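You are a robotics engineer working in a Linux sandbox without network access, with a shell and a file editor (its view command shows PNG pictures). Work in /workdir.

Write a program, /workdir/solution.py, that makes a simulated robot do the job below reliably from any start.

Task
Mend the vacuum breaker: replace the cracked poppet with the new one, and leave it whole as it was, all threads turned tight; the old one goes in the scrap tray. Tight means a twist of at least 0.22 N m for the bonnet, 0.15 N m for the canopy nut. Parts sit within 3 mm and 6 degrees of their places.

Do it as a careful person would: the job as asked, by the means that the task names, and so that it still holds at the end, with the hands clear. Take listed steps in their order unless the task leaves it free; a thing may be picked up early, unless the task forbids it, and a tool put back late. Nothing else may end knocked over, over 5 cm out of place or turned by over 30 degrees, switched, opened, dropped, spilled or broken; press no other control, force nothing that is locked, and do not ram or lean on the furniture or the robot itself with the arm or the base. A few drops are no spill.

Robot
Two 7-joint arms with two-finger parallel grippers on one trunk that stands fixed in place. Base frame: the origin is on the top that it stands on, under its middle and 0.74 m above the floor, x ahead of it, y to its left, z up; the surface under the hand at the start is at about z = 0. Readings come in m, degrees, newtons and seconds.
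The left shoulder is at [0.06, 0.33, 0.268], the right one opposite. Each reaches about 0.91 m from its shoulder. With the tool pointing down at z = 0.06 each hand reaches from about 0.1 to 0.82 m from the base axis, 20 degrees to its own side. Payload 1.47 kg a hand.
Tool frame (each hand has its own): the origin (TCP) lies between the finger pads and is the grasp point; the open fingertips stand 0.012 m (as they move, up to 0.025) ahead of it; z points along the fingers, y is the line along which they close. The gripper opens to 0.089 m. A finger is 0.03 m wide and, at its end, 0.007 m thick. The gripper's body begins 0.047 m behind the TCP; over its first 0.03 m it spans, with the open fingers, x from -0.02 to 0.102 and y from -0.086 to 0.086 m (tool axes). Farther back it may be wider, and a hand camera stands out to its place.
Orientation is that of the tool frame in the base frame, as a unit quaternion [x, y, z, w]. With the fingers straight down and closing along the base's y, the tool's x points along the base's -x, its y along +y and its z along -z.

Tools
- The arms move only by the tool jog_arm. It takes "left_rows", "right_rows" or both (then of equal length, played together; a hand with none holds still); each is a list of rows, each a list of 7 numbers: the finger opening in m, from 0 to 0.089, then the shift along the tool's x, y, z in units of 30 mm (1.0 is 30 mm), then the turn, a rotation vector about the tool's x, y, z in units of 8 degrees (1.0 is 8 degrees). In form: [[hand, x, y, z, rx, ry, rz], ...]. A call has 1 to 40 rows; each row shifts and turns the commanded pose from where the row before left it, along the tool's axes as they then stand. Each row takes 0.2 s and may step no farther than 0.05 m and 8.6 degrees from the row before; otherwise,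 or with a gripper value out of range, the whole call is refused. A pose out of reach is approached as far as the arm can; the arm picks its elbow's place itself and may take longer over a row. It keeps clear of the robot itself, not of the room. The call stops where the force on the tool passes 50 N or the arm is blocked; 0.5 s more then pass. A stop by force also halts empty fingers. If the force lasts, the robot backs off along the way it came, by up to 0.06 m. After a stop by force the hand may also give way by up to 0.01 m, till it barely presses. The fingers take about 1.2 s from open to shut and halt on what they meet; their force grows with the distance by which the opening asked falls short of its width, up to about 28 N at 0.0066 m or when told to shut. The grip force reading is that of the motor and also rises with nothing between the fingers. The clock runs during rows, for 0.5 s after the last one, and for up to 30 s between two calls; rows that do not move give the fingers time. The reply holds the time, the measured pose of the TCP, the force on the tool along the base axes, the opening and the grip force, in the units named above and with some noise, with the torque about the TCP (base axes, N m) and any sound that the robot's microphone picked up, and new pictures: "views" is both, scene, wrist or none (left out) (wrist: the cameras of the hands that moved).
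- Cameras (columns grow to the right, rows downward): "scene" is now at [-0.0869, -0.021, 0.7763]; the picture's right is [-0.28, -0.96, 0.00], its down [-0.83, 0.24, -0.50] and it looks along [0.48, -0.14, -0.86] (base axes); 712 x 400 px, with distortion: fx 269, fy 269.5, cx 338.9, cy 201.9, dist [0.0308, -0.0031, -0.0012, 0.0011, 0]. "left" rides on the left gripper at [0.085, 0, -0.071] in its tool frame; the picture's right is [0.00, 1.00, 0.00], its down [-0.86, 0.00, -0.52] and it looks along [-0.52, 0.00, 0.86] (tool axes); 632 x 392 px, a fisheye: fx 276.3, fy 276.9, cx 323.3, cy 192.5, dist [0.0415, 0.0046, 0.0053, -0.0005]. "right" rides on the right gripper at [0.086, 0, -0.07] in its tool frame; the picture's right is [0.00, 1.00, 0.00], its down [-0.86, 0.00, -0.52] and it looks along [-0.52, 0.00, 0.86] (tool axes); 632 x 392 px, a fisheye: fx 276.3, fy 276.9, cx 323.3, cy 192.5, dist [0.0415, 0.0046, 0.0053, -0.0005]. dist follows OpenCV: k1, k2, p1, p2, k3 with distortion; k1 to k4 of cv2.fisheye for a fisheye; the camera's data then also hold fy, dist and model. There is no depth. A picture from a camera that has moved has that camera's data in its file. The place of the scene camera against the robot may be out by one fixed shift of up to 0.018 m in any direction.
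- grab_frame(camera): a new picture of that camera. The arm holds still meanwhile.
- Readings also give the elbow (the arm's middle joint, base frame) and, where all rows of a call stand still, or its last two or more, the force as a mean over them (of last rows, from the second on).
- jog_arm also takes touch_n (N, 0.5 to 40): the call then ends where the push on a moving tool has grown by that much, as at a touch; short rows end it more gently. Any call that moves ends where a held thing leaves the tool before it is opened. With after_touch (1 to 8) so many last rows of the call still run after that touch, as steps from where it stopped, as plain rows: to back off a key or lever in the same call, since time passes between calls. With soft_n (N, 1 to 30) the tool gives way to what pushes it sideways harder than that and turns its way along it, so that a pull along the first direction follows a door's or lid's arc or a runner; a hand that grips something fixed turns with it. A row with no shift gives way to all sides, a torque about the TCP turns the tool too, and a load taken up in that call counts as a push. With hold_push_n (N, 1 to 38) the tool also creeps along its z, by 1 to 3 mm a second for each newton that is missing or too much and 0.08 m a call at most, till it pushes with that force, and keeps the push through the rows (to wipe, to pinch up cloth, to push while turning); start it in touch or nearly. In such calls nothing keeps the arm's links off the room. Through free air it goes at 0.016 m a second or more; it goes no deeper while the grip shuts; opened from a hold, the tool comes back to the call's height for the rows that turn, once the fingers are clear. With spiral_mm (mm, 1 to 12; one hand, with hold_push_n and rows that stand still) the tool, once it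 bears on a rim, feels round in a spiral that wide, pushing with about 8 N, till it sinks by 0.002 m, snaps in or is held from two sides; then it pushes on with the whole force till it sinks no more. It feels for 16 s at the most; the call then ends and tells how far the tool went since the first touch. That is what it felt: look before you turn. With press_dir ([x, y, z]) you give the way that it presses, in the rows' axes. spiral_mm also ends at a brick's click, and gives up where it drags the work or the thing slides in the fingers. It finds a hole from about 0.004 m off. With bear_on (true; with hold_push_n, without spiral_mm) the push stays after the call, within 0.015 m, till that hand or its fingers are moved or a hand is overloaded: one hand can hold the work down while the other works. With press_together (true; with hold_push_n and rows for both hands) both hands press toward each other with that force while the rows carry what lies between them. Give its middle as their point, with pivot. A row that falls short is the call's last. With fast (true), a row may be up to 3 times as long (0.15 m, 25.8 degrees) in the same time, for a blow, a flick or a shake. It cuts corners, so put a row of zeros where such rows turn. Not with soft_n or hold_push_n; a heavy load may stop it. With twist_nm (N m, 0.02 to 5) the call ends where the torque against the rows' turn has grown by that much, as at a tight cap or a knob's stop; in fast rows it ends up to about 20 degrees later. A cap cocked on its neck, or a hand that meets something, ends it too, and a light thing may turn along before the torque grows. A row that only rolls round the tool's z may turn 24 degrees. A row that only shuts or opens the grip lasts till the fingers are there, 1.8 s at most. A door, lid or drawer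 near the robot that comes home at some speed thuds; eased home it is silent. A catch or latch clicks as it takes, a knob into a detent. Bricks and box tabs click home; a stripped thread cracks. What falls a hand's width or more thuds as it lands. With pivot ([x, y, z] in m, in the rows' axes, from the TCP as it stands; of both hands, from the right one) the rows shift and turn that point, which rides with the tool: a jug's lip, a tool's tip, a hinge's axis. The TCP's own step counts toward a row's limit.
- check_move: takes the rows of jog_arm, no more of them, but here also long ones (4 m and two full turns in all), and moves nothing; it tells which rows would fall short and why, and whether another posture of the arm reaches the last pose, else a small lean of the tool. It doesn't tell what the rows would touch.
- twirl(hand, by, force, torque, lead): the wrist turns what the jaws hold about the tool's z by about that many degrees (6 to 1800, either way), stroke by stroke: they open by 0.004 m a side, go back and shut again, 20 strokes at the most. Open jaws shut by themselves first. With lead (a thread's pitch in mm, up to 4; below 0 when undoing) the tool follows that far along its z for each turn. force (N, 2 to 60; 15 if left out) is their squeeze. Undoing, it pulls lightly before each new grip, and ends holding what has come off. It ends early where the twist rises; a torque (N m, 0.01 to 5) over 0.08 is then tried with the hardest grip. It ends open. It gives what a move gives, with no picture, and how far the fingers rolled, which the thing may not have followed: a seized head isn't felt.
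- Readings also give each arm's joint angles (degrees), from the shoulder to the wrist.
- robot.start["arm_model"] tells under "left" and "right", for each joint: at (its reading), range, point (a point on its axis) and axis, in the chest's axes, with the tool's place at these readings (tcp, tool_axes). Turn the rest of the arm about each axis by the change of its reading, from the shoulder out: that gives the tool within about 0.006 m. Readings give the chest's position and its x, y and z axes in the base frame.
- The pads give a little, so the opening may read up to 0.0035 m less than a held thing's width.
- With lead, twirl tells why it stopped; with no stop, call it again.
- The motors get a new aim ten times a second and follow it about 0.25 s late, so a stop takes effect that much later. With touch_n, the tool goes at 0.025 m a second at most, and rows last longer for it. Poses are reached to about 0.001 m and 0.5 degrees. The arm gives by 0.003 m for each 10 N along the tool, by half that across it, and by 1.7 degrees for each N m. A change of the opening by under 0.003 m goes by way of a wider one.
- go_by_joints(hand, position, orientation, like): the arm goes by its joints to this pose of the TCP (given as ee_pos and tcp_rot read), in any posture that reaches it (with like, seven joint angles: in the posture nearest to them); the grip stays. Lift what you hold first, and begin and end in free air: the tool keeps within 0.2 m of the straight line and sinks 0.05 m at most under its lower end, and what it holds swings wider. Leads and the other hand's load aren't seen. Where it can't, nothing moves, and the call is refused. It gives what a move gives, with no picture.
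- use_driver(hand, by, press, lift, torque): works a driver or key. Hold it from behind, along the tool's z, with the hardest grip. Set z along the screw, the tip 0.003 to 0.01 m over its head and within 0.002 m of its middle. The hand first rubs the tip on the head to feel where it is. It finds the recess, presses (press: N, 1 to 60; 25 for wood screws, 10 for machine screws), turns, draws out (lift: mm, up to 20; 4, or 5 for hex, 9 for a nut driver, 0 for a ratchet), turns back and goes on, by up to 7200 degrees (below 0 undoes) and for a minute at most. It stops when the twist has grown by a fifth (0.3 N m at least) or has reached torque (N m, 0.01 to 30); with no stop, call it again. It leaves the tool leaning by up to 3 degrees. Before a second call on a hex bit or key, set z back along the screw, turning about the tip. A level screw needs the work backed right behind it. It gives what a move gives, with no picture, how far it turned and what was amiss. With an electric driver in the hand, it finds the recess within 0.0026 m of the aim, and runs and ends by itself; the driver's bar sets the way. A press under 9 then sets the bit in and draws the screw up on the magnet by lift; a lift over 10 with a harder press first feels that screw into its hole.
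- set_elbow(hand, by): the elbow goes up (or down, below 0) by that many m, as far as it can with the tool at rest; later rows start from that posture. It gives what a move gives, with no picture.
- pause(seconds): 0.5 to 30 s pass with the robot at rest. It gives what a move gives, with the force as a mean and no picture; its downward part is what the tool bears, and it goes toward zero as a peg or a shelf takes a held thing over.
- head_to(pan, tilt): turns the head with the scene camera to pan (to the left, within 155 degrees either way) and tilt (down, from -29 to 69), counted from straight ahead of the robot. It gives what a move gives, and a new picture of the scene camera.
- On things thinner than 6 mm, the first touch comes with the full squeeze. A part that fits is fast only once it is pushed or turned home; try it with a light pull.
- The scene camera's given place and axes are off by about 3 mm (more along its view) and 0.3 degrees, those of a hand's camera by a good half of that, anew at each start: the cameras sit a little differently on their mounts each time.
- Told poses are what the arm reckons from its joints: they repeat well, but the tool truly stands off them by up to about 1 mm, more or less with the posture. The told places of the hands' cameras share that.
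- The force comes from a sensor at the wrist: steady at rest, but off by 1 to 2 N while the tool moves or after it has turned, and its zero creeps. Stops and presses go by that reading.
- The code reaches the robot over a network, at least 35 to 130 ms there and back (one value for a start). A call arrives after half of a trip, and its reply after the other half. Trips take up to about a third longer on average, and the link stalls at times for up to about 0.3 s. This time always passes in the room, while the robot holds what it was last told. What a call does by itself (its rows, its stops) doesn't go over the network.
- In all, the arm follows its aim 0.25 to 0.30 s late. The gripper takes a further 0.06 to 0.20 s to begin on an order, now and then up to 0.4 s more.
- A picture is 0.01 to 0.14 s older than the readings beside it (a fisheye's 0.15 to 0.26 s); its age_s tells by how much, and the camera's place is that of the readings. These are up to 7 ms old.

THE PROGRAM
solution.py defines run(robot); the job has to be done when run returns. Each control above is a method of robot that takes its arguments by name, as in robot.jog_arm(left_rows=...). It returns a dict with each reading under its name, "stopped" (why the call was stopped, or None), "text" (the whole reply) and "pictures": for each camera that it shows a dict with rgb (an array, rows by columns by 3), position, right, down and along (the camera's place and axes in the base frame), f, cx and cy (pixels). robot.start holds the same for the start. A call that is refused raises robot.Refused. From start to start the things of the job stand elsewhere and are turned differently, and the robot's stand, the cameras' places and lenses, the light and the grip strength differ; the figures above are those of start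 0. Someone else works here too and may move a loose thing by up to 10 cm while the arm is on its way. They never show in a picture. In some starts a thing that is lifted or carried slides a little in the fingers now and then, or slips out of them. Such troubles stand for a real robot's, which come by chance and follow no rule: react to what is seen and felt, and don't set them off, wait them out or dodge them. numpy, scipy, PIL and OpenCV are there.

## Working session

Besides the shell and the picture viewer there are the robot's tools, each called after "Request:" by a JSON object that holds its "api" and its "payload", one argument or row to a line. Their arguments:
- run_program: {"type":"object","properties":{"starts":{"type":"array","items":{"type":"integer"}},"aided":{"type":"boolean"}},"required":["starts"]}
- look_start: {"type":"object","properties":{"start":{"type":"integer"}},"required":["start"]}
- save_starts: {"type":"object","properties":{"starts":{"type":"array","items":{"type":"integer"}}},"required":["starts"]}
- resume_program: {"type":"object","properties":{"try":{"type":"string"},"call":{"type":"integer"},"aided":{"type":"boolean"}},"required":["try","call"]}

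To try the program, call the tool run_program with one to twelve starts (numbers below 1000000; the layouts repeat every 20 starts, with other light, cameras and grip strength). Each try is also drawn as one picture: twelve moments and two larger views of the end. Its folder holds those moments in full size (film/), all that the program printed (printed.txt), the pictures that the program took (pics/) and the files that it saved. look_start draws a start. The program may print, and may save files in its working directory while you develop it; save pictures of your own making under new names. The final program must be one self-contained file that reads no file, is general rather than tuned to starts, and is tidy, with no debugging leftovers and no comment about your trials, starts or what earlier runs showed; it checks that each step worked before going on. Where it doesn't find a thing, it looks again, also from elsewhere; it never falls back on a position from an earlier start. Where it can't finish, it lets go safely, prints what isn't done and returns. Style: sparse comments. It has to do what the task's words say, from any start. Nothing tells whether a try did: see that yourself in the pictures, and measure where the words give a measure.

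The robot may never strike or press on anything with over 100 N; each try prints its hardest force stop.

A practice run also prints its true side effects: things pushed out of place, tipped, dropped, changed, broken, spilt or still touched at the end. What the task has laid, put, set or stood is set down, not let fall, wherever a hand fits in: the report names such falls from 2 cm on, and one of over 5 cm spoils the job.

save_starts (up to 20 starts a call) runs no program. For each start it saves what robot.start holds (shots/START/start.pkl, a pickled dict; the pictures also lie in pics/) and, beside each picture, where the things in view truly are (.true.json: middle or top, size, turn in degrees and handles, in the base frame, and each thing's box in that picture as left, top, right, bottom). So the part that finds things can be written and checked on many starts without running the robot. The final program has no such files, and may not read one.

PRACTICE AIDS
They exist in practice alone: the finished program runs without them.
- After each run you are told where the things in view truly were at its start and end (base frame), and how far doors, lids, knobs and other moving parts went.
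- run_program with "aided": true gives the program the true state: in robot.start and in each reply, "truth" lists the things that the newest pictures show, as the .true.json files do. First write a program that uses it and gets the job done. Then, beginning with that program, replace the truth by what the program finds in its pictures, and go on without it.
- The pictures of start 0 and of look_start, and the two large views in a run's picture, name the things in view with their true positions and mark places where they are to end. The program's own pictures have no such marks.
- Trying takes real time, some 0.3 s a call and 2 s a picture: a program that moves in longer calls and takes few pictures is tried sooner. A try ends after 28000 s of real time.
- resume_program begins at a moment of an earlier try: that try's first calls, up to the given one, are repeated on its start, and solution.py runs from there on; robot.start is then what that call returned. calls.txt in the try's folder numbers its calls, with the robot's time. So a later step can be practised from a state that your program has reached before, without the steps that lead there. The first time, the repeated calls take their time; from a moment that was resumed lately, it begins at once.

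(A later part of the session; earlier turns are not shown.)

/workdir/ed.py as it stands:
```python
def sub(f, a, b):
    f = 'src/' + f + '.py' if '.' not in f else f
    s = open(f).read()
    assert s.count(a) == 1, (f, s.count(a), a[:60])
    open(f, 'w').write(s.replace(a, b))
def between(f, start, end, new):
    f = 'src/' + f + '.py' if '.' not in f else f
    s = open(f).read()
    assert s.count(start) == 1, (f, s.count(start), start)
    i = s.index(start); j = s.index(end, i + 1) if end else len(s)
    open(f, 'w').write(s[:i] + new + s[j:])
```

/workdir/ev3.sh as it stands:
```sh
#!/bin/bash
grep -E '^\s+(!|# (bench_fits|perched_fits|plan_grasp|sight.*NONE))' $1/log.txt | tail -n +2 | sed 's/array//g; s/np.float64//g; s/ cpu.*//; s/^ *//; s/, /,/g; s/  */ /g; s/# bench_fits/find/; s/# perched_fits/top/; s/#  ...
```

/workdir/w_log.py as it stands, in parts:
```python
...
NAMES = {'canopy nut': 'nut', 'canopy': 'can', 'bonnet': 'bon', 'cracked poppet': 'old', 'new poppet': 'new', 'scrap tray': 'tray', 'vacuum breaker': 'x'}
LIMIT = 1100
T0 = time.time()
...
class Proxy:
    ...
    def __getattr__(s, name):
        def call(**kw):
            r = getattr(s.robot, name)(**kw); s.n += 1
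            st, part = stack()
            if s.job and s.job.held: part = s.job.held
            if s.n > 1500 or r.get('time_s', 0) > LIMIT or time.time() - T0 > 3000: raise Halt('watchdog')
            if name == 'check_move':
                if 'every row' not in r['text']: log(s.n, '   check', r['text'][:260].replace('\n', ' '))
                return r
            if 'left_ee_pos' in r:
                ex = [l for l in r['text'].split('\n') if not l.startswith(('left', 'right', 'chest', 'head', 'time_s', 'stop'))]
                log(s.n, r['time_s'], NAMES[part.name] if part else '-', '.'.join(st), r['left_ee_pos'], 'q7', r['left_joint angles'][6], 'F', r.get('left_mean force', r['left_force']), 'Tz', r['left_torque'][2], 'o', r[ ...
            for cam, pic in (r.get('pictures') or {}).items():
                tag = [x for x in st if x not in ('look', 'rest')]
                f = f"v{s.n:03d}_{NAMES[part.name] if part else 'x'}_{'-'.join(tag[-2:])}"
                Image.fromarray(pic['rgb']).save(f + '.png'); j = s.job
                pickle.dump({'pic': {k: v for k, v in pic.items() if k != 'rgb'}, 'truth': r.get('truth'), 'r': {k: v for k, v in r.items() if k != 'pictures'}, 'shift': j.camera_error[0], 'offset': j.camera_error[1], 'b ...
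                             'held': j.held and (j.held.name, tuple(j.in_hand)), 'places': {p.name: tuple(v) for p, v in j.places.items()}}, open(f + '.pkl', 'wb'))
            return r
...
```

Request:
{"api": "run_program", "payload": {
  "starts": [32,33,34,35,36,37,38,39,40,41,42,43]
}}

```text
start 32: the program ran to its end; ended at 585 s after 304 calls; force stops 0; side effects: none; picture: runs/026_start32/film.png
truly, at the start (base frame, m): new poppet middle [0.2, -0.19, 0.029], turned 147.0 degrees; canopy middle [0.37, -0.073, 0.14], turned -90.0 degrees; bonnet middle [0.37, -0.073, 0.139], turned -90.0 degrees; canopy nut middle [0.37, -0.073, 0.167], turned -90.0 degrees; scrap top [0.23, -0.023, 0.004], turned -90.0 degrees; faucet handle middle [0.375, 0.092, 0.017], turned -90.0 degrees; spout cap middle [0.45, 0.162, 0.01], turned -90.0 degrees; leaflet middle [0.587, -0.242, 0.133], turned -93.0 degrees; red button middle [0.375, 0.167, 0.008], turned -90.0 degrees; blue cartridge middle [0.295, 0.092, 0.025], turned -90.0 degrees; bonnet nut middle [0.295, 0.167, 0.011], turned -90.0 degrees
truly, at the end (base frame, m): canopy middle [0.371, -0.073, 0.14], turned -91.0 degrees; canopy nut middle [0.37, -0.073, 0.167], turned -141.0 degrees; cracked poppet middle [0.231, -0.025, 0.033], turned -102.0 degrees; scrap top [0.23, -0.023, 0.004], turned -90.0 degrees; scrap tray middle [0.23, -0.023, 0.014], turned -90.0 degrees; handle flange middle [0.215, 0.092, 0.019], turned -90.0 degrees; blue cartridge middle [0.295, 0.092, 0.025], turned -90.0 degrees; faucet handle middle [0.375, 0.092, 0.017], turned -90.0 degrees; bonnet nut middle [0.295, 0.167, 0.011], turned -90.0 degrees; seat seal middle [0.215, 0.167, 0.005],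 turned -90.0 degrees; red button middle [0.375, 0.167, 0.008], turned -90.0 degrees; spout cap middle [0.45, 0.162, 0.01], turned -90.0 degrees; swivel spout middle [0.235, 0.34, 0.053], turned 0.0 degrees
The vacuum breaker is mended.

start 33: the program ran to its end; ended at 648 s after 318 calls; force stops 0; side effects: none; picture: runs/026_start33/film.png
truly, at the start (base frame, m): new poppet middle [0.284, -0.131, 0.029], turned -47.0 degrees; canopy middle [0.37, -0.073, 0.14], turned -90.0 degrees; canopy nut middle [0.37, -0.073, 0.167], turned -90.0 degrees; scrap top [0.173, -0.125, 0.004], turned -77.0 degrees; faucet handle middle [0.375, 0.092, 0.017], turned -90.0 degrees; blue cartridge middle [0.295, 0.092, 0.025], turned -90.0 degrees; leaflet middle [0.538, -0.178, 0.133], turned -87.0 degrees; red button middle [0.375, 0.167, 0.008], turned -90.0 degrees; spout cap middle [0.45, 0.162, 0.01], turned -90.0 degrees; handle flange middle [0.215, 0.092, 0.019], turned -90.0 degrees; bonnet nut middle [0.295, 0.167, 0.011], turned -90.0 degrees
truly, at the end (base frame, m): canopy middle [0.371, -0.073, 0.14], turned -171.0 degrees; bonnet middle [0.37, -0.073, 0.139], turned 54.0 degrees; canopy nut middle [0.37, -0.073, 0.167], turned 69.0 degrees; cracked poppet middle [0.176, -0.124, 0.033], turned -113.0 degrees; scrap top [0.173, -0.125, 0.004], turned -77.0 degrees; scrap tray middle [0.173, -0.125, 0.014], turned -77.0 degrees; handle flange middle [0.215, 0.092, 0.019], turned -90.0 degrees; blue cartridge middle [0.295, 0.092, 0.025], turned -90.0 degrees; faucet handle middle [0.375, 0.092, 0.017], turned -90.0 degrees; seat seal middle [0.215, 0.167, 0.005], turned -90.0 degrees; leaflet middle [0.538, -0.178, 0.133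], turned -87.0 degrees; bonnet nut middle [0.295, 0.167, 0.011], turned -90.0 degrees; red button middle [0.375, 0.167, 0.008], turned -90.0 degrees
The vacuum breaker is mended.

start 34: the program ran to its end; ended at 1580 s after 686 calls; force stops 0; side effects: none; picture: runs/026_start34/film.png
truly, at the start (base frame, m): new poppet middle [0.321, -0.194, 0.029], turned 117.0 degrees; canopy middle [0.42, -0.073, 0.14], turned -90.0 degrees; bonnet middle [0.42, -0.073, 0.139], turned -90.0 degrees; canopy nut middle [0.42, -0.073, 0.167], turned -90.0 degrees; scrap top [0.28, -0.023, 0.004], turned -90.0 degrees; faucet handle middle [0.425, 0.092, 0.017], turned -90.0 degrees; blue cartridge middle [0.345, 0.092, 0.025], turned -90.0 degrees; handle flange middle [0.265, 0.092, 0.019], turned -90.0 degrees; scrap tray middle [0.28, -0.023, 0.014], turned -90.0 degrees; bonnet nut middle [0.345, 0.167, 0.011], turned -90.0 degrees; red button middle [0.425, 0.167, 0.008], turned -90.0 degrees; spout cap middle [0.5, 0.162, 0.01], turned -90.0 degrees; seat seal middle [0.265, 0.167, 0.005], turned -90.0 degrees; leaflet middle [0.616, -0.182, 0.133], turned -82.0 degrees; swivel spout middle [0.285, 0.34, 0.053], turned 0.0 degrees
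truly, at the end (base frame, m): canopy middle [0.42, -0.074, 0.14], turned -93.0 degrees; bonnet middle [0.42, -0.073, 0.139], turned -155.0 degrees; canopy nut middle [0.42, -0.073, 0.167], turned -138.0 degrees; cracked poppet middle [0.281, -0.025, 0.033], turned -97.0 degrees; scrap top [0.28, -0.023, 0.004], turned -90.0 degrees; scrap tray middle [0.28, -0.023, 0.014], turned -90.0 degrees; handle flange middle [0.265, 0.092, 0.019], turned -90.0 degrees; blue cartridge middle [0.345, 0.092, 0.025], turned -90.0 degrees; faucet handle middle [0.425, 0.092, 0.017], turned -90.0 degrees; bonnet nut middle [0.345, 0.167, 0.011], turned -90.0 degrees; seat seal middle [0.265, 0.167, 0.005], turned -90.0 degrees; red button middle [0.425, 0.167, 0.008], turned -90.0 degrees; spout cap middle [0.5, 0.162, 0.01], turned -90.0 degrees; leaflet middle [0.616, -0.182, 0.133], turned -82.0 degrees; swivel spout middle [0.285, 0.34, 0.053], turned 0.0 degrees
Trying again: the bonnet is not in the fingers.
Trying again: the bonnet could not be picked up.
Trying again: the canopy is not in the fingers.
The vacuum breaker is mended.

start 35: the program ran to its end; ended at 614 s after 309 calls; force stops 0; side effects: none; picture: runs/026_start35/film.png
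truly, at the start (base frame, m): new poppet middle [0.253, -0.17, 0.029], turned 135.0 degrees; canopy middle [0.37, -0.073, 0.14], turned -90.0 degrees; bonnet middle [0.37, -0.073, 0.139], turned -90.0 degrees; canopy nut middle [0.37, -0.073, 0.167], turned -90.0 degrees; scrap top [0.23, -0.023, 0.004], turned -90.0 degrees; faucet handle middle [0.375, 0.092, 0.017], turned -90.0 degrees; blue cartridge middle [0.295, 0.092, 0.025], turned -90.0 degrees; red button middle [0.375, 0.167, 0.008], turned -90.0 degrees; spout cap middle [0.45, 0.162, 0.01], turned -90.0 degrees; bonnet nut middle [0.295, 0.167, 0.011], turned -90.0 degrees; handle flange middle [0.215, 0.092, 0.019], turned -90.0 degrees; scrap tray middle [0.23, -0.023, 0.014], turned -90.0 degrees; seat seal middle [0.215, 0.167, 0.005], turned -90.0 degrees; leaflet middle [0.558, -0.231, 0.133], turned -89.0 degrees; swivel spout middle [0.235, 0.34, 0.053], turned 0.0 degrees; leaflet middle [0.591, 0.367, 0.133], turned -90.0 degrees
truly, at the end (base frame, m): canopy middle [0.37, -0.074, 0.14], turned -91.0 degrees; bonnet middle [0.37, -0.073, 0.139], turned -117.0 degrees; canopy nut middle [0.37, -0.073, 0.167], turned -141.0 degrees; cracked poppet middle [0.235, -0.025, 0.033], turned -102.0 degrees; scrap top [0.23, -0.023, 0.004], turned -90.0 degrees; scrap tray middle [0.23, -0.023, 0.014], turned -90.0 degrees; handle flange middle [0.215, 0.092, 0.019], turned -90.0 degrees; blue cartridge middle [0.295, 0.092, 0.025], turned -90.0 degrees; faucet handle middle [0.375, 0.092, 0.017], turned -90.0 degrees; bonnet nut middle [0.295, 0.167, 0.011], turned -90.0 degrees; seat seal middle [0.215, 0.167, 0.005], turned -90.0 degrees; red button middle [0.375, 0.167, 0.008], turned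 -90.0 degrees; spout cap middle [0.45, 0.162, 0.01], turned -90.0 degrees; leaflet middle [0.558, -0.231, 0.133], turned -89.0 degrees; swivel spout middle [0.235, 0.34, 0.053], turned 0.0 degrees
The vacuum breaker is mended.

start 36: the program ran to its end; ended at 608 s after 318 calls; force stops 0; side effects: none; picture: runs/026_start36/film.png
truly, at the start (base frame, m): new poppet middle [0.128, -0.204, 0.029], turned -99.0 degrees; canopy middle [0.37, -0.073, 0.14], turned -90.0 degrees; bonnet middle [0.37, -0.073, 0.139], turned -90.0 degrees; canopy nut middle [0.37, -0.073, 0.167], turned -90.0 degrees; scrap top [0.23, -0.023, 0.004], turned -90.0 degrees; faucet handle middle [0.375, 0.092, 0.017], turned -90.0 degrees; blue cartridge middle [0.295, 0.092, 0.025], turned -90.0 degrees; red button middle [0.375, 0.167, 0.008], turned -90.0 degrees; spout cap middle [0.45, 0.162, 0.01], turned -90.0 degrees; bonnet nut middle [0.295, 0.167, 0.011], turned -90.0 degrees; leaflet middle [0.563, -0.132, 0.133], turned -86.0 degrees; handle flange middle [0.215, 0.092, 0.019], turned -90.0 degrees; scrap tray middle [0.23, -0.023, 0.014], turned -90.0 degrees; seat seal middle [0.215, 0.167, 0.005], turned -90.0 degrees; swivel spout middle [0.235, 0.34, 0.053], turned 0.0 degrees; leaflet middle [0.591, 0.367, 0.133], turned -90.0 degrees
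truly, at the end (base frame, m): canopy middle [0.371, -0.073, 0.14], turned 113.0 degrees; bonnet middle [0.37, -0.073, 0.139], turned -156.0 degrees; canopy nut middle [0.37, -0.073, 0.167], turned -7.0 degrees; cracked poppet middle [0.23, -0.027, 0.033], turned -102.0 degrees; scrap top [0.23, -0.023, 0.004], turned -90.0 degrees; scrap tray middle [0.23, -0.023, 0.014], turned -90.0 degrees; handle flange middle [0.215, 0.092, 0.019], turned -90.0 degrees; blue cartridge middle [0.295, 0.092, 0.025], turned -90.0 degrees; faucet handle middle [0.375, 0.092, 0.017], turned -90.0 degrees; bonnet nut middle [0.295, 0.167, 0.011], turned -90.0 degrees; seat seal middle [0.215, 0.167, 0.005], turned -90.0 degrees; red button middle [0.375, 0.167, 0.008], turned -90.0 degrees; leaflet middle [0.563, -0.132, 0.133], turned -86.0 degrees; spout cap middle [0.45, 0.162, 0.01], turned -90.0 degrees; swivel spout middle [0.235, 0.34, 0.053], turned 0.0 degrees
The vacuum breaker is mended.

start 37: the program ran to its end; ended at 637 s after 318 calls; force stops 0; side effects: none; picture: runs/026_start37/film.png
truly, at the start (base frame, m): new poppet middle [0.254, -0.185, 0.029], turned -119.0 degrees; canopy middle [0.37, -0.073, 0.14], turned -90.0 degrees; canopy nut middle [0.37, -0.073, 0.167], turned -90.0 degrees; scrap top [0.227, -0.042, 0.004], turned 100.0 degrees; leaflet middle [0.532, -0.239, 0.133], turned -89.0 degrees; faucet handle middle [0.375, 0.092, 0.017], turned -90.0 degrees; blue cartridge middle [0.295, 0.092, 0.025], turned -90.0 degrees; handle flange middle [0.215, 0.092, 0.019], turned -90.0 degrees; scrap tray middle [0.227, -0.042, 0.014], turned 100.0 degrees; bonnet nut middle [0.295, 0.167, 0.011], turned -90.0 degrees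; red button middle [0.375, 0.167, 0.008], turned -90.0 degrees; seat seal middle [0.215, 0.167, 0.005], turned -90.0 degrees; spout cap middle [0.45, 0.162, 0.01], turned -90.0 degrees
truly, at the end (base frame, m): canopy middle [0.37, -0.073, 0.14], turned 172.0 degrees; canopy nut middle [0.37, -0.073, 0.167], turned 49.0 degrees; cracked poppet middle [0.23, -0.044, 0.033], turned -103.0 degrees; scrap top [0.227, -0.042, 0.004], turned 100.0 degrees; scrap tray middle [0.227, -0.042, 0.014], turned 100.0 degrees; handle flange middle [0.215, 0.092, 0.019], turned -90.0 degrees; blue cartridge middle [0.295, 0.092, 0.025], turned -90.0 degrees; faucet handle middle [0.375, 0.092, 0.017], turned -90.0 degrees; seat seal middle [0.215, 0.167, 0.005], turned -90.0 degrees; bonnet nut middle [0.295, 0.167, 0.011], turned -90.0 degrees; red button middle [0.375, 0.167, 0.008], turned -90.0 degrees; spout cap middle [0.45, 0.162, 0.01], turned -90.0 degrees; leaflet middle [0.532, -0.239, 0.133], turned -89.0 degrees; swivel spout middle [0.235, 0.34, 0.053], turned 0.0 degrees
The vacuum breaker is mended.

start 38: the program ran to its end; ended at 619 s after 310 calls; force stops 0; side effects: none; picture: runs/026_start38/film.png
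truly, at the start (base frame, m): new poppet middle [0.418, -0.259, 0.029], turned -91.0 degrees; canopy middle [0.42, -0.073, 0.14], turned -90.0 degrees; canopy nut middle [0.42, -0.073, 0.167], turned -90.0 degrees; scrap top [0.28, -0.023, 0.004], turned -90.0 degrees; faucet handle middle [0.425, 0.092, 0.017], turned -90.0 degrees; blue cartridge middle [0.345, 0.092, 0.025], turned -90.0 degrees; handle flange middle [0.265, 0.092, 0.019], turned -90.0 degrees; scrap tray middle [0.28, -0.023, 0.014], turned -90.0 degrees; bonnet nut middle [0.345, 0.167, 0.011], turned -90.0 degrees; red button middle [0.425, 0.167, 0.008], turned -90.0 degrees; spout cap middle [0.5, 0.162, 0.01], turned -90.0 degrees; seat seal middle [0.265, 0.167, 0.005], turned -90.0 degrees; leaflet middle [0.612, -0.176, 0.133], turned -96.0 degrees; swivel spout middle [0.285, 0.34, 0.053], turned 0.0 degrees
truly, at the end (base frame, m): canopy middle [0.42, -0.073, 0.14], turned -91.0 degrees; canopy nut middle [0.42, -0.073, 0.167], turned -138.0 degrees; cracked poppet middle [0.28, -0.025, 0.033], turned -100.0 degrees; scrap top [0.28, -0.023, 0.004], turned -90.0 degrees; scrap tray middle [0.28, -0.023, 0.014], turned -90.0 degrees; handle flange middle [0.265, 0.092, 0.019], turned -90.0 degrees; blue cartridge middle [0.345, 0.092, 0.025], turned -90.0 degrees; faucet handle middle [0.425, 0.092, 0.017], turned -90.0 degrees; bonnet nut middle [0.345, 0.167, 0.011], turned -90.0 degrees; seat seal middle [0.265, 0.167, 0.005], turned -90.0 degrees; red button middle [0.425, 0.167, 0.008], turned -90.0 degrees; spout cap middle [0.5, 0.162, 0.01], turned -90.0 degrees; leaflet middle [0.612, -0.176, 0.133], turned -96.0 degrees; swivel spout middle [0.285, 0.34, 0.053], turned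 0.0 degrees
The vacuum breaker is mended.

start 39: the program ran to its end; ended at 720 s after 647 calls; force stops 0; side effects: none; picture: runs/026_start39/film.png
truly, at the start (base frame, m): new poppet middle [0.215, -0.247, 0.029], turned -132.0 degrees; canopy middle [0.37, -0.073, 0.14], turned -90.0 degrees; bonnet middle [0.37, -0.073, 0.139], turned -90.0 degrees; canopy nut middle [0.37, -0.073, 0.167], turned -90.0 degrees; scrap top [0.251, -0.097, 0.004], turned -36.0 degrees; faucet handle middle [0.375, 0.092, 0.017], turned -90.0 degrees; spout cap middle [0.45, 0.162, 0.01], turned -90.0 degrees; leaflet middle [0.569, -0.245, 0.133], turned -95.0 degrees; blue cartridge middle [0.295, 0.092, 0.025], turned -90.0 degrees; red button middle [0.375, 0.167, 0.008], turned -90.0 degrees; bonnet nut middle [0.295, 0.167, 0.011], turned -90.0 degrees; scrap tray middle [0.251, -0.097, 0.014], turned -36.0 degrees; handle flange middle [0.215, 0.092, 0.019], turned -90.0 degrees
truly, at the end (base frame, m): canopy middle [0.115, -0.15, 0.019], turned -122.0 degrees; bonnet middle [0.37, -0.073, 0.139], turned 140.0 degrees; canopy nut middle [0.335, 0.03, 0.008], turned 27.0 degrees; cracked poppet middle [0.25, -0.1, 0.033], turned -104.0 degrees; scrap top [0.251, -0.097, 0.004], turned -36.0 degrees; scrap tray middle [0.251, -0.097, 0.014], turned -36.0 degrees; handle flange middle [0.215, 0.092, 0.019], turned -90.0 degrees; blue cartridge middle [0.295, 0.092, 0.025], turned -90.0 degrees; faucet handle middle [0.375, 0.092, 0.017], turned -90.0 degrees; bonnet nut middle [0.295, 0.167, 0.011], turned -90.0 degrees; seat seal middle [0.215, 0.167, 0.005], turned -90.0 degrees; leaflet middle [0.569, -0.245, 0.133], turned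 -95.0 degrees; red button middle [0.375, 0.167, 0.008], turned -90.0 degrees
Trying again: the bonnet is not in the fingers.
Trying again: the hand cannot get at the canopy.
Trying again: the hand cannot get at the canopy.
Trying again: the hand cannot get at the canopy.
Trying again: the hand cannot get at the canopy.
Stopped: the hand cannot get at the canopy. Not done: fit the canopy; fit the canopy nut; check on the cracked poppet

start 40: the program ran to its end; ended at 600 s after 308 calls; force stops 0; side effects: none; picture: runs/026_start40/film.png
truly, at the start (base frame, m): new poppet middle [0.144, -0.197, 0.029], turned 83.0 degrees; canopy middle [0.42, -0.173, 0.14], turned -90.0 degrees; canopy nut middle [0.42, -0.173, 0.167], turned -90.0 degrees; scrap top [0.307, -0.138, 0.004], turned 57.0 degrees; leaflet middle [0.607, -0.33, 0.133], turned -84.0 degrees; faucet handle middle [0.425, -0.008, 0.017], turned -90.0 degrees; blue cartridge middle [0.345, -0.008, 0.025], turned -90.0 degrees; bonnet nut middle [0.345, 0.067, 0.011], turned -90.0 degrees; red button middle [0.425, 0.067, 0.008], turned -90.0 degrees; handle flange middle [0.265, -0.008, 0.019], turned -90.0 degrees; spout cap middle [0.5, 0.062, 0.01], turned -90.0 degrees; seat seal middle [0.265, 0.067, 0.005], turned -90.0 degrees
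truly, at the end (base frame, m): canopy middle [0.42, -0.174, 0.14], turned -91.0 degrees; bonnet middle [0.42, -0.173, 0.139], turned -122.0 degrees; canopy nut middle [0.42, -0.173, 0.167], turned -143.0 degrees; cracked poppet middle [0.31, -0.141, 0.033], turned -113.0 degrees; scrap top [0.307, -0.138, 0.004], turned 57.0 degrees; scrap tray middle [0.307, -0.138, 0.014], turned 57.0 degrees; handle flange middle [0.265, -0.008, 0.019], turned -90.0 degrees; blue cartridge middle [0.345, -0.008, 0.025], turned -90.0 degrees; faucet handle middle [0.425, -0.008, 0.017], turned -90.0 degrees; bonnet nut middle [0.345, 0.067, 0.011], turned -90.0 degrees; seat seal middle [0.265, 0.067, 0.005], turned -90.0 degrees; red button middle [0.425, 0.067, 0.008], turned -90.0 degrees; spout cap middle [0.5, 0.062, 0.01], turned -90.0 degrees; leaflet middle [0.607, -0.33, 0.133], turned -84.0 degrees; swivel spout middle [0.285, 0.24, 0.053], turned 0.0 degrees
The vacuum breaker is mended.

start 41: the program ran to its end; ended at 663 s after 329 calls; force stops 0; side effects: none; picture: runs/026_start41/film.png
truly, at the start (base frame, m): new poppet middle [0.23, -0.234, 0.029], turned -163.0 degrees; canopy middle [0.42, -0.073, 0.14], turned -90.0 degrees; canopy nut middle [0.42, -0.073, 0.167], turned -90.0 degrees; scrap top [0.25, -0.053, 0.004], turned -175.0 degrees; faucet handle middle [0.425, 0.092, 0.017], turned -90.0 degrees; blue cartridge middle [0.345, 0.092, 0.025], turned -90.0 degrees; handle flange middle [0.265, 0.092, 0.019], turned -90.0 degrees; bonnet nut middle [0.345, 0.167, 0.011], turned -90.0 degrees; red button middle [0.425, 0.167, 0.008], turned -90.0 degrees; spout cap middle [0.5, 0.162, 0.01], turned -90.0 degrees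; seat seal middle [0.265, 0.167, 0.005], turned -90.0 degrees; scrap tray middle [0.25, -0.053, 0.014], turned -175.0 degrees; swivel spout middle [0.285, 0.34, 0.053], turned 0.0 degrees; leaflet middle [0.62, -0.184, 0.133], turned -84.0 degrees
truly, at the end (base frame, m): canopy middle [0.419, -0.074, 0.14], turned -91.0 degrees; canopy nut middle [0.42, -0.073, 0.167], turned -129.0 degrees; cracked poppet middle [0.255, -0.055, 0.033], turned -105.0 degrees; scrap top [0.25, -0.053, 0.004], turned -175.0 degrees; scrap tray middle [0.25, -0.053, 0.014], turned -175.0 degrees; handle flange middle [0.265, 0.092, 0.019], turned -90.0 degrees; blue cartridge middle [0.345, 0.092, 0.025], turned -90.0 degrees; faucet handle middle [0.425, 0.092, 0.017], turned -90.0 degrees; seat seal middle [0.265, 0.167, 0.005], turned -90.0 degrees; bonnet nut middle [0.345, 0.167, 0.011], turned -90.0 degrees; red button middle [0.425, 0.167, 0.008], turned -90.0 degrees; spout cap middle [0.5, 0.162, 0.01], turned -90.0 degrees; leaflet middle [0.62, -0.184, 0.133], turned -84.0 degrees
Trying again: the canopy nut is not in the fingers.
The vacuum breaker is mended.

start 42: the program ran to its end; ended at 608 s after 305 calls; force stops 0; side effects: none; picture: runs/026_start42/film.png
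truly, at the start (base frame, m): new poppet middle [0.206, -0.2, 0.029], turned 27.0 degrees; canopy middle [0.37, -0.073, 0.14], turned -90.0 degrees; bonnet middle [0.37, -0.073, 0.139], turned -90.0 degrees; canopy nut middle [0.37, -0.073, 0.167], turned -90.0 degrees; scrap top [0.23, -0.023, 0.004], turned -90.0 degrees; leaflet middle [0.572, -0.248, 0.133], turned -86.0 degrees; blue cartridge middle [0.295, 0.092, 0.025], turned -90.0 degrees; faucet handle middle [0.375, 0.092, 0.017], turned -90.0 degrees; handle flange middle [0.215, 0.092, 0.019], turned -90.0 degrees; scrap tray middle [0.23, -0.023, 0.014], turned -90.0 degrees; bonnet nut middle [0.295, 0.167, 0.011], turned -90.0 degrees; red button middle [0.375, 0.167, 0.008], turned -90.0 degrees; seat seal middle [0.215, 0.167, 0.005], turned -90.0 degrees; spout cap middle [0.45, 0.162, 0.01], turned -90.0 degrees; swivel spout middle [0.235, 0.34, 0.053], turned 0.0 degrees
truly, at the end (base frame, m): canopy middle [0.371, -0.074, 0.14], turned -91.0 degrees; canopy nut middle [0.37, -0.073, 0.167], turned -140.0 degrees; cracked poppet middle [0.231, -0.026, 0.033], turned -102.0 degrees; scrap top [0.23, -0.023, 0.004], turned -90.0 degrees; scrap tray middle [0.23, -0.023, 0.014], turned -90.0 degrees; handle flange middle [0.215, 0.092, 0.019], turned -90.0 degrees; blue cartridge middle [0.295, 0.092, 0.025], turned -90.0 degrees; faucet handle middle [0.375, 0.092, 0.017], turned -90.0 degrees; bonnet nut middle [0.295, 0.167, 0.011], turned -90.0 degrees; seat seal middle [0.215, 0.167, 0.005], turned -90.0 degrees; red button middle [0.375, 0.167, 0.008], turned -90.0 degrees; spout cap middle [0.45, 0.162, 0.01], turned -90.0 degrees; swivel spout middle [0.235, 0.34, 0.053], turned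 0.0 degrees; leaflet middle [0.572, -0.248, 0.133], turned -86.0 degrees
The vacuum breaker is mended.

start 43: the program ran to its end; ended at 662 s after 326 calls; force stops 0; side effects: none; picture: runs/026_start43/film.png
truly, at the start (base frame, m): new poppet middle [0.203, -0.125, 0.029], turned -178.0 degrees; canopy middle [0.37, -0.073, 0.14], turned -90.0 degrees; bonnet middle [0.37, -0.073, 0.139], turned -90.0 degrees; canopy nut middle [0.37, -0.073, 0.167], turned -90.0 degrees; scrap top [0.255, -0.014, 0.004], turned 70.0 degrees; faucet handle middle [0.375, 0.092, 0.017], turned -90.0 degrees; blue cartridge middle [0.295, 0.092, 0.025], turned -90.0 degrees; red button middle [0.375, 0.167, 0.008], turned -90.0 degrees; spout cap middle [0.45, 0.162, 0.01], turned -90.0 degrees; bonnet nut middle [0.295, 0.167, 0.011], turned -90.0 degrees; scrap tray middle [0.255, -0.014, 0.014], turned 70.0 degrees; handle flange middle [0.215, 0.092, 0.019], turned -90.0 degrees; leaflet middle [0.571, -0.173, 0.133], turned -98.0 degrees; seat seal middle [0.215, 0.167, 0.005], turned -90.0 degrees; swivel spout middle [0.235, 0.34, 0.053], turned 0.0 degrees; leaflet middle [0.591, 0.367, 0.133], turned -90.0 degrees
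truly, at the end (base frame, m): canopy middle [0.37, -0.073, 0.14], turned -88.0 degrees; bonnet middle [0.37, -0.073, 0.139], turned -121.0 degrees; canopy nut middle [0.37, -0.073, 0.167], turned -141.0 degrees; cracked poppet middle [0.255, -0.015, 0.033], turned -98.0 degrees; scrap top [0.255, -0.014, 0.004], turned 70.0 degrees; scrap tray middle [0.255, -0.014, 0.014], turned 70.0 degrees; handle flange middle [0.215, 0.092, 0.019], turned -90.0 degrees; blue cartridge middle [0.295, 0.092, 0.025], turned -90.0 degrees; faucet handle middle [0.375, 0.092, 0.017], turned -90.0 degrees; bonnet nut middle [0.295, 0.167, 0.011], turned -90.0 degrees; seat seal middle [0.215, 0.167, 0.005], turned -90.0 degrees; red button middle [0.375, 0.167, 0.008], turned -90.0 degrees; spout cap middle [0.45, 0.162, 0.01], turned -90.0 degrees; leaflet middle [0.571, -0.173, 0.133], turned -98.0 degrees; swivel spout middle [0.235, 0.34, 0.053], turned 0.0 degrees
The vacuum breaker is mended.
```

```bash
cd /workdir; ls runs/026_start39/ runs/026_start39/pics | head -20; sed -n '1,3p;205,345p' runs/026_start39/calls.txt | cut -c1-110 | awk '{k=$2 $3 $4; print}' | grep -v check_move | head -80
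```

```text
runs/026_start39/:
calls.txt
film
film.png
pics
printed.txt
solution.py

runs/026_start39/pics:
000_left.json
000_left.png
000_right.json
000_right.png
000_scene.json
000_scene.png
002_left.json
002_left.png
005_left.json
005_left.png
007_left.json
1 2.5 s go_by_joints
2 3.4 s jog_arm
3 6.1 s jog_arm
205 408.0 s jog_arm
206 409.0 s jog_arm
207 410.2 s jog_arm
208 411.9 s jog_arm
210 416.4 s jog_arm
211 417.2 s jog_arm
213 421.7 s jog_arm
214 422.6 s jog_arm
216 427.1 s jog_arm
217 427.9 s jog_arm
219 443.6 s jog_arm
220 446.4 s jog_arm
221 447.3 s jog_arm
222 448.4 s jog_arm
223 452.4 s jog_arm
224 453.2 s jog_arm
225 455.3 s jog_arm
226 457.1 s jog_arm
228 465.9 s jog_arm
229 469.2 s jog_arm
230 470.0 s jog_arm
231 475.4 s jog_arm
232 476.2 s jog_arm
233 477.4 s jog_arm
234 479.4 s jog_arm
235 480.6 s jog_arm
237 484.6 s jog_arm
238 485.4 s jog_arm
240 489.9 s jog_arm
241 490.7 s jog_arm
243 495.2 s jog_arm
244 496.1 s jog_arm
246 514.0 s jog_arm
247 521.8 s jog_arm
248 522.6 s jog_arm
249 523.5 s jog_arm
250 528.3 s jog_arm
251 529.1 s jog_arm
252 531.2 s jog_arm
253 532.8 s jog_arm
254 539.4 s jog_arm
255 540.2 s jog_arm
256 541.1 s jog_arm
257 543.6 s jog_arm
258 544.5 s jog_arm
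259 545.7 s jog_arm
260 547.7 s jog_arm
261 548.5 s jog_arm
262 550.4 s jog_arm
263 559.5 s jog_arm
264 560.7 s jog_arm
265 564.2 s jog_arm
266 565.0 s jog_arm
267 566.9 s jog_arm
268 572.1 s jog_arm
269 573.4 s jog_arm
270 576.8 s jog_arm
271 577.6 s jog_arm
272 579.5 s jog_arm
273 584.7 s jog_arm
274 586.0 s jog_arm
275 589.4 s jog_arm
276 590.2 s jog_arm
277 592.1 s jog_arm
278 597.2 s jog_arm
279 598.4 s jog_arm
280 599.8 s jog_arm
281 600.6 s jog_arm
282 602.6 s jog_arm
283 603.4 s jog_arm
284 604.3 s jog_arm
285 605.1 s jog_arm
286 605.9 s jog_arm
287 607.1 s jog_arm
288 608.7 s jog_arm
289 609.5 s jog_arm
290 611.5 s jog_arm
```

View /workdir/runs/026_start39/film.png

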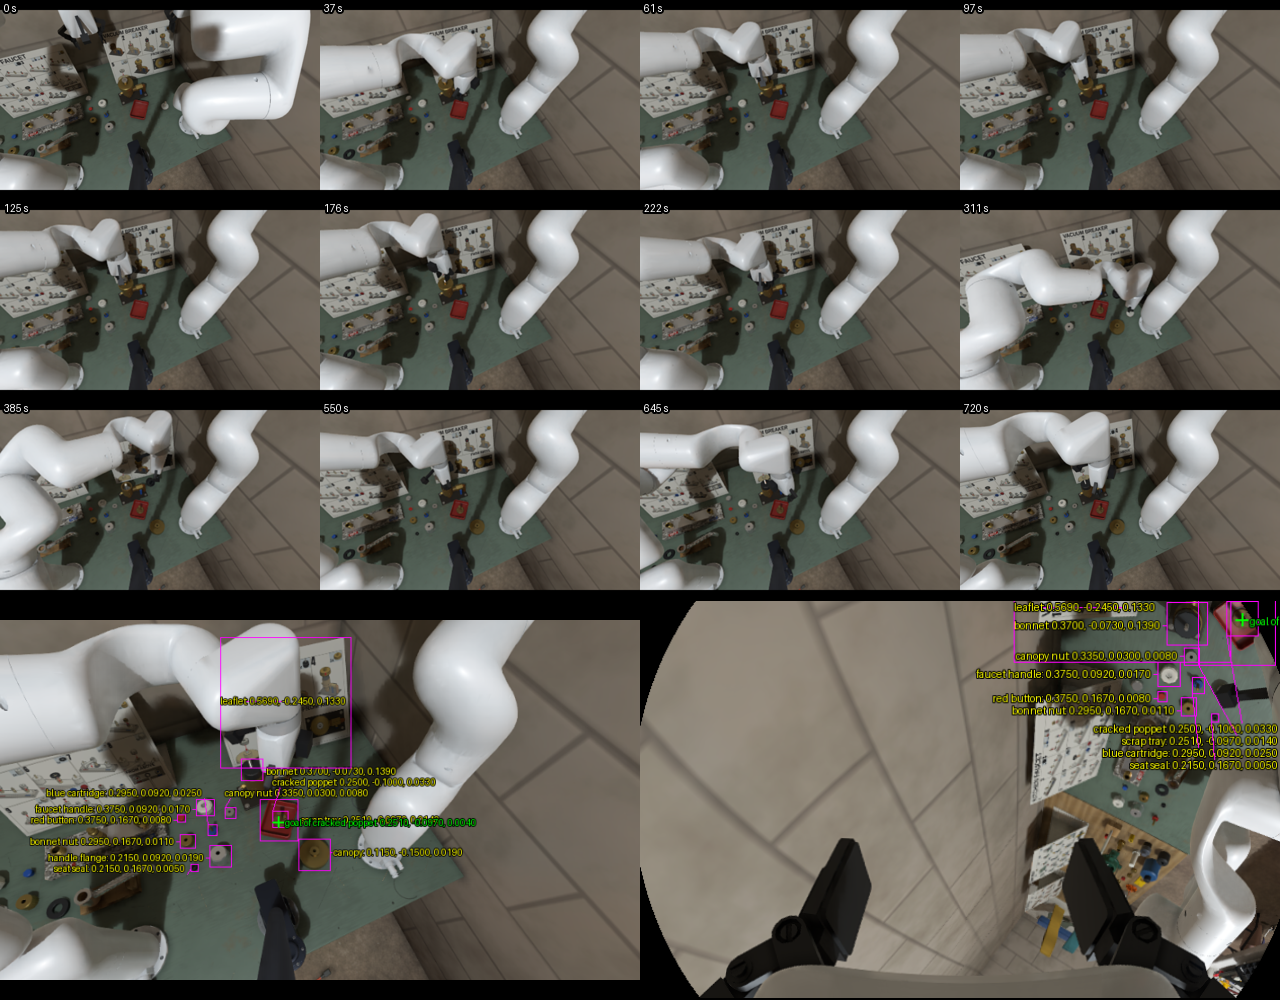

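```bash
cd /workdir && python3 - <<'E'
from ed import *
sub('w_log.py',"'q7', r['left_joint angles'][6], 'F'","'q7', [round(q) for q in r['left_joint angles']], 'E', r['left_elbow'], 'F'")
sub('w_log.py',"LIMIT = 1100","LIMIT = 1900")
E
cat src/*.py w_log.py > solution.py && python3 -c "import solution"
```

```text
(no output)
```

Request:
{"api": "run_program", "payload": {
  "starts": [39,34],
  "aided": true
}}

```text
start 39: the program ran to its end; ended at 1181 s after 531 calls; force stops 0; side effects: none; picture: runs/027_start39/film.png
truly, at the start (base frame, m): new poppet middle [0.215, -0.247, 0.029], turned -132.0 degrees; canopy middle [0.37, -0.073, 0.14], turned -90.0 degrees; bonnet middle [0.37, -0.073, 0.139], turned -90.0 degrees; canopy nut middle [0.37, -0.073, 0.167], turned -90.0 degrees; scrap top [0.251, -0.097, 0.004], turned -36.0 degrees; faucet handle middle [0.375, 0.092, 0.017], turned -90.0 degrees; spout cap middle [0.45, 0.162, 0.01], turned -90.0 degrees; leaflet middle [0.569, -0.245, 0.133], turned -95.0 degrees; blue cartridge middle [0.295, 0.092, 0.025], turned -90.0 degrees; red button middle [0.375, 0.167, 0.008], turned -90.0 degrees; bonnet nut middle [0.295, 0.167, 0.011], turned -90.0 degrees; scrap tray middle [0.251, -0.097, 0.014], turned -36.0 degrees; handle flange middle [0.215, 0.092, 0.019], turned -90.0 degrees
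truly, at the end (base frame, m): canopy middle [0.37, -0.073, 0.14], turned -96.0 degrees; canopy nut middle [0.37, -0.073, 0.167], turned -134.0 degrees; cracked poppet middle [0.25, -0.101, 0.033], turned -103.0 degrees; scrap top [0.251, -0.097, 0.004], turned -36.0 degrees; scrap tray middle [0.251, -0.097, 0.014], turned -36.0 degrees; handle flange middle [0.215, 0.092, 0.019], turned -90.0 degrees; blue cartridge middle [0.295, 0.092, 0.025], turned -90.0 degrees; faucet handle middle [0.375, 0.092, 0.017], turned -90.0 degrees; bonnet nut middle [0.295, 0.167, 0.011], turned -90.0 degrees; seat seal middle [0.215, 0.167, 0.005], turned -90.0 degrees; leaflet middle [0.57, -0.245, 0.133], turned -95.0 degrees; red button middle [0.375, 0.167, 0.008], turned -90.0 degrees; spout cap middle [0.45, 0.162, 0.01], turned -90.0 degrees
Trying again: the bonnet is not in the fingers.
Trying again: the bonnet could not be picked up.
The vacuum breaker is mended.

start 34: the program ran to its end; ended at 1098 s after 528 calls; force stops 0; side effects: none; picture: runs/027_start34/film.png
truly, at the start (base frame, m): new poppet middle [0.321, -0.194, 0.029], turned 117.0 degrees; canopy middle [0.42, -0.073, 0.14], turned -90.0 degrees; bonnet middle [0.42, -0.073, 0.139], turned -90.0 degrees; canopy nut middle [0.42, -0.073, 0.167], turned -90.0 degrees; scrap top [0.28, -0.023, 0.004], turned -90.0 degrees; faucet handle middle [0.425, 0.092, 0.017], turned -90.0 degrees; blue cartridge middle [0.345, 0.092, 0.025], turned -90.0 degrees; handle flange middle [0.265, 0.092, 0.019], turned -90.0 degrees; scrap tray middle [0.28, -0.023, 0.014], turned -90.0 degrees; bonnet nut middle [0.345, 0.167, 0.011], turned -90.0 degrees; red button middle [0.425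, 0.167, 0.008], turned -90.0 degrees; spout cap middle [0.5, 0.162, 0.01], turned -90.0 degrees; seat seal middle [0.265, 0.167, 0.005], turned -90.0 degrees; leaflet middle [0.616, -0.182, 0.133], turned -82.0 degrees; swivel spout middle [0.285, 0.34, 0.053], turned 0.0 degrees
truly, at the end (base frame, m): canopy middle [0.42, -0.073, 0.14], turned 86.0 degrees; bonnet middle [0.42, -0.073, 0.139], turned 166.0 degrees; canopy nut middle [0.42, -0.073, 0.167], turned 147.0 degrees; cracked poppet middle [0.281, -0.025, 0.033], turned -97.0 degrees; scrap top [0.279, -0.023, 0.004], turned -89.0 degrees; scrap tray middle [0.279, -0.023, 0.014], turned -89.0 degrees; handle flange middle [0.265, 0.092, 0.019], turned -90.0 degrees; blue cartridge middle [0.345, 0.092, 0.025], turned -90.0 degrees; faucet handle middle [0.425, 0.092, 0.017], turned -90.0 degrees; bonnet nut middle [0.345, 0.167, 0.011], turned -90.0 degrees; seat seal middle [0.265, 0.167, 0.005], turned -90.0 degrees; red button middle [0.425, 0.167, 0.008], turned -90.0 degrees; spout cap middle [0.5, 0.162, 0.01], turned -90.0 degrees; leaflet middle [0.616, -0.182, 0.133], turned -82.0 degrees; swivel spout middle [0.285, 0.34, 0.053], turned 0.0 degrees
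Trying again: the canopy nut is not in the fingers.
Trying again: the arm fell short.
Trying again: the canopy nut is not in the fingers.
Trying again: the canopy nut is not in the fingers.
The vacuum breaker is mended.
```

```bash
cd /workdir; for s in 39 34; do echo == $s; ./ev3.sh runs/027_start$s 110; done
```

```text
== 39
! the bonnet is not in the fingers.
find bonnet mid [ 0.357 -0.344 0.034 ] lean 0 err [-3.7 10.1 6. ] tilt 90 s0.34 c0.00 e0.34
 grasp [ 0.357,-0.344, 0.039],150,15,0.075,3.3
# sight bonnet NONE truth [0.361,-0.355,0.028],90 0.12 c0.56 e0.17 [ 0.354 -0.34 0. ] l0
find bonnet mid [ 0.366 -0.349 0.022] lean 125 err [ 3.5 5.3 -5.2] tilt 90 s0.35 c0.00 e0.38
 grasp [ 0.357,-0.342, 0.04 ],-154,15,0.075,13.1
find bonnet mid [ 0.358 -0.346 0.034 ] lean 0 err [-4.6 9.7 6. ] tilt 90 s0.28 c0.00 e0.29
find bonnet mid [ 0.360 -0.352 0.022] lean 125 err [-2.5 3.3 -5.2] tilt 90 s0.55 c0.00 e0.54
 grasp [ 0.358 ,-0.341, 0.039],-11,-15,0.075,13.2
# sight bonnet NONE truth [0.363,-0.356,0.028],90 0.24 c0.78 e0.26 [ 0.355 -0.331 0.042] l125
find bonnet mid [-0.005 0.134 0.022] lean 125 err [-0.4 -1.5 -0.2] tilt 126 s0.70 c0.00 e0.73
 grasp [-0.004, 0.134 , 0.068],-3,0,0.058,15.5,True
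find bonnet mid [0.072 0.125 0.022] lean 125 err [0.8 0.2 0.8] tilt 125 s0.65 c0.00 e0.66
 grasp [0.078 ,0.124,0.04 ],-98,15,0.075,9.4
find bonnet mid [0.009 0.126 0.022] lean 125 err [ 0.8 0.1 -0.2] tilt 126 s0.67 c0.00 e0.69
 grasp [0.017,0.124,0.040],90,0,0.075,16.4
find bonnet mid [0.060 0.155 0.034 ] lean 0 err [ 4.3 -8.4 6. ] tilt 90 s0.36 c0.00 e0.38
 grasp [0.060,0.155,0.039],30,15,0.075,3.5
# sight bonnet NONE truth [0.056,0.164,0.028],90 0.23 c0.58 e0.31 [0.075 0.141 0. ] l0
find bonnet mid [0.055 0.163 0.027] lean 90 err [-0.4 -0.8 -0.5] tilt 90 s0.37 c0.00 e0.37
 grasp [0.061,0.155 ,0.039],-145,0,0.075,6.3
! the bonnet could not be picked up.
find bonnet mid [0.080 0.137 0.034 ] lean 0 err [-0.3 0.2 0. ] tilt 0 s0.38 c0.00 e0.41
 grasp [0.080,0.137,0.037],-105,0,0.075,0.4
 grasp [0.139,0.134,0.037],-105,0,0.075,0.4
 grasp [ 0.214,-0.249, 0.065 ],0,0,0.034,0.0
 grasp [ 0.305,-0.235, 0.037],-30,0,0.075,0.2
 grasp [ 0.114,-0.150, 0.050],0,0,0.046,0.2
 grasp [0.334,0.029,0.027],135,0,0.049,0.9
! The vacuum breaker is mended.
== 34
! the nut is not in the fingers.
find nut mid [0.337 0.015 0.007] lean 180 err [-1.3 -1. -0.5] tilt 180 s0.43 c0.00 e0.52
 grasp [0.346,0.016,0.026],-121,0,0.049,31.3
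find nut mid [ 0.114 -0.134 0.007] lean 180 err [-0.7 1.4 -0.5] tilt 180 s0.52 c0.00 e0.61
 grasp [ 0.122,-0.140, 0.030],-135,-45,0.049,15.4
! the arm fell short.
find nut mid [ 0.209 -0.16 0.014] lean 90 err [-0.2 0. -0.3] tilt 90 s0.43 c0.00 e0.44
 grasp [ 0.207,-0.157, 0.029],-151,0,0.049,4.8
find nut mid [ 0.176 -0.140 0.007] lean 0 err [-1.1 0.5 -0.5] tilt 0 s0.57 c0.00 e0.61
 grasp [ 0.176,-0.140, 0.027],-135,0,0.049,0.4
! the nut is not in the fingers.
find nut mid [ 0.147 -0.180 0.007] lean 180 err [-0.6 0.5 -0.5] tilt 180 s0.37 c0.00 e0.39
 grasp [ 0.149,-0.179, 0.030],105,30,0.049,15.7
# sight nut NONE truth [0.148,-0.181,0.008],180 0.00 c-0.15 e0.00 [ 0.148 -0.181 0. ] l0
find nut mid [ 0.125 -0.141 0.014] lean 90 err [-1. 1. -0.3] tilt 90 s0.41 c0.00 e0.45
 grasp [ 0.122,-0.139, 0.029],-134,0,0.049,4.4
find nut mid [ 0.175 -0.14 0.007] lean 0 err [-1.1 -0. -0.5] tilt 0 s0.66 c0.00 e0.71
 grasp [ 0.175,-0.14 , 0.027],-135,0,0.049,0.4
 grasp [ 0.319,-0.193, 0.065 ],-45,0,0.034,0.1
 grasp [ 0.251,-0.260, 0.037],0,0,0.075,0.2
 grasp [ 0.225,-0.160, 0.050],0,0,0.046,0.2
 grasp [0.379,0.035,0.027],120,0,0.049,2.1
! the nut is not in the fingers.
find nut mid [0.380 0.034 0.007] lean 0 err [-0.3 -0.4 -0.5] tilt 0 s0.69 c0.00 e0.69
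 grasp [0.380,0.034,0.027],120,0,0.049,2.0
! The vacuum breaker is mended.
```

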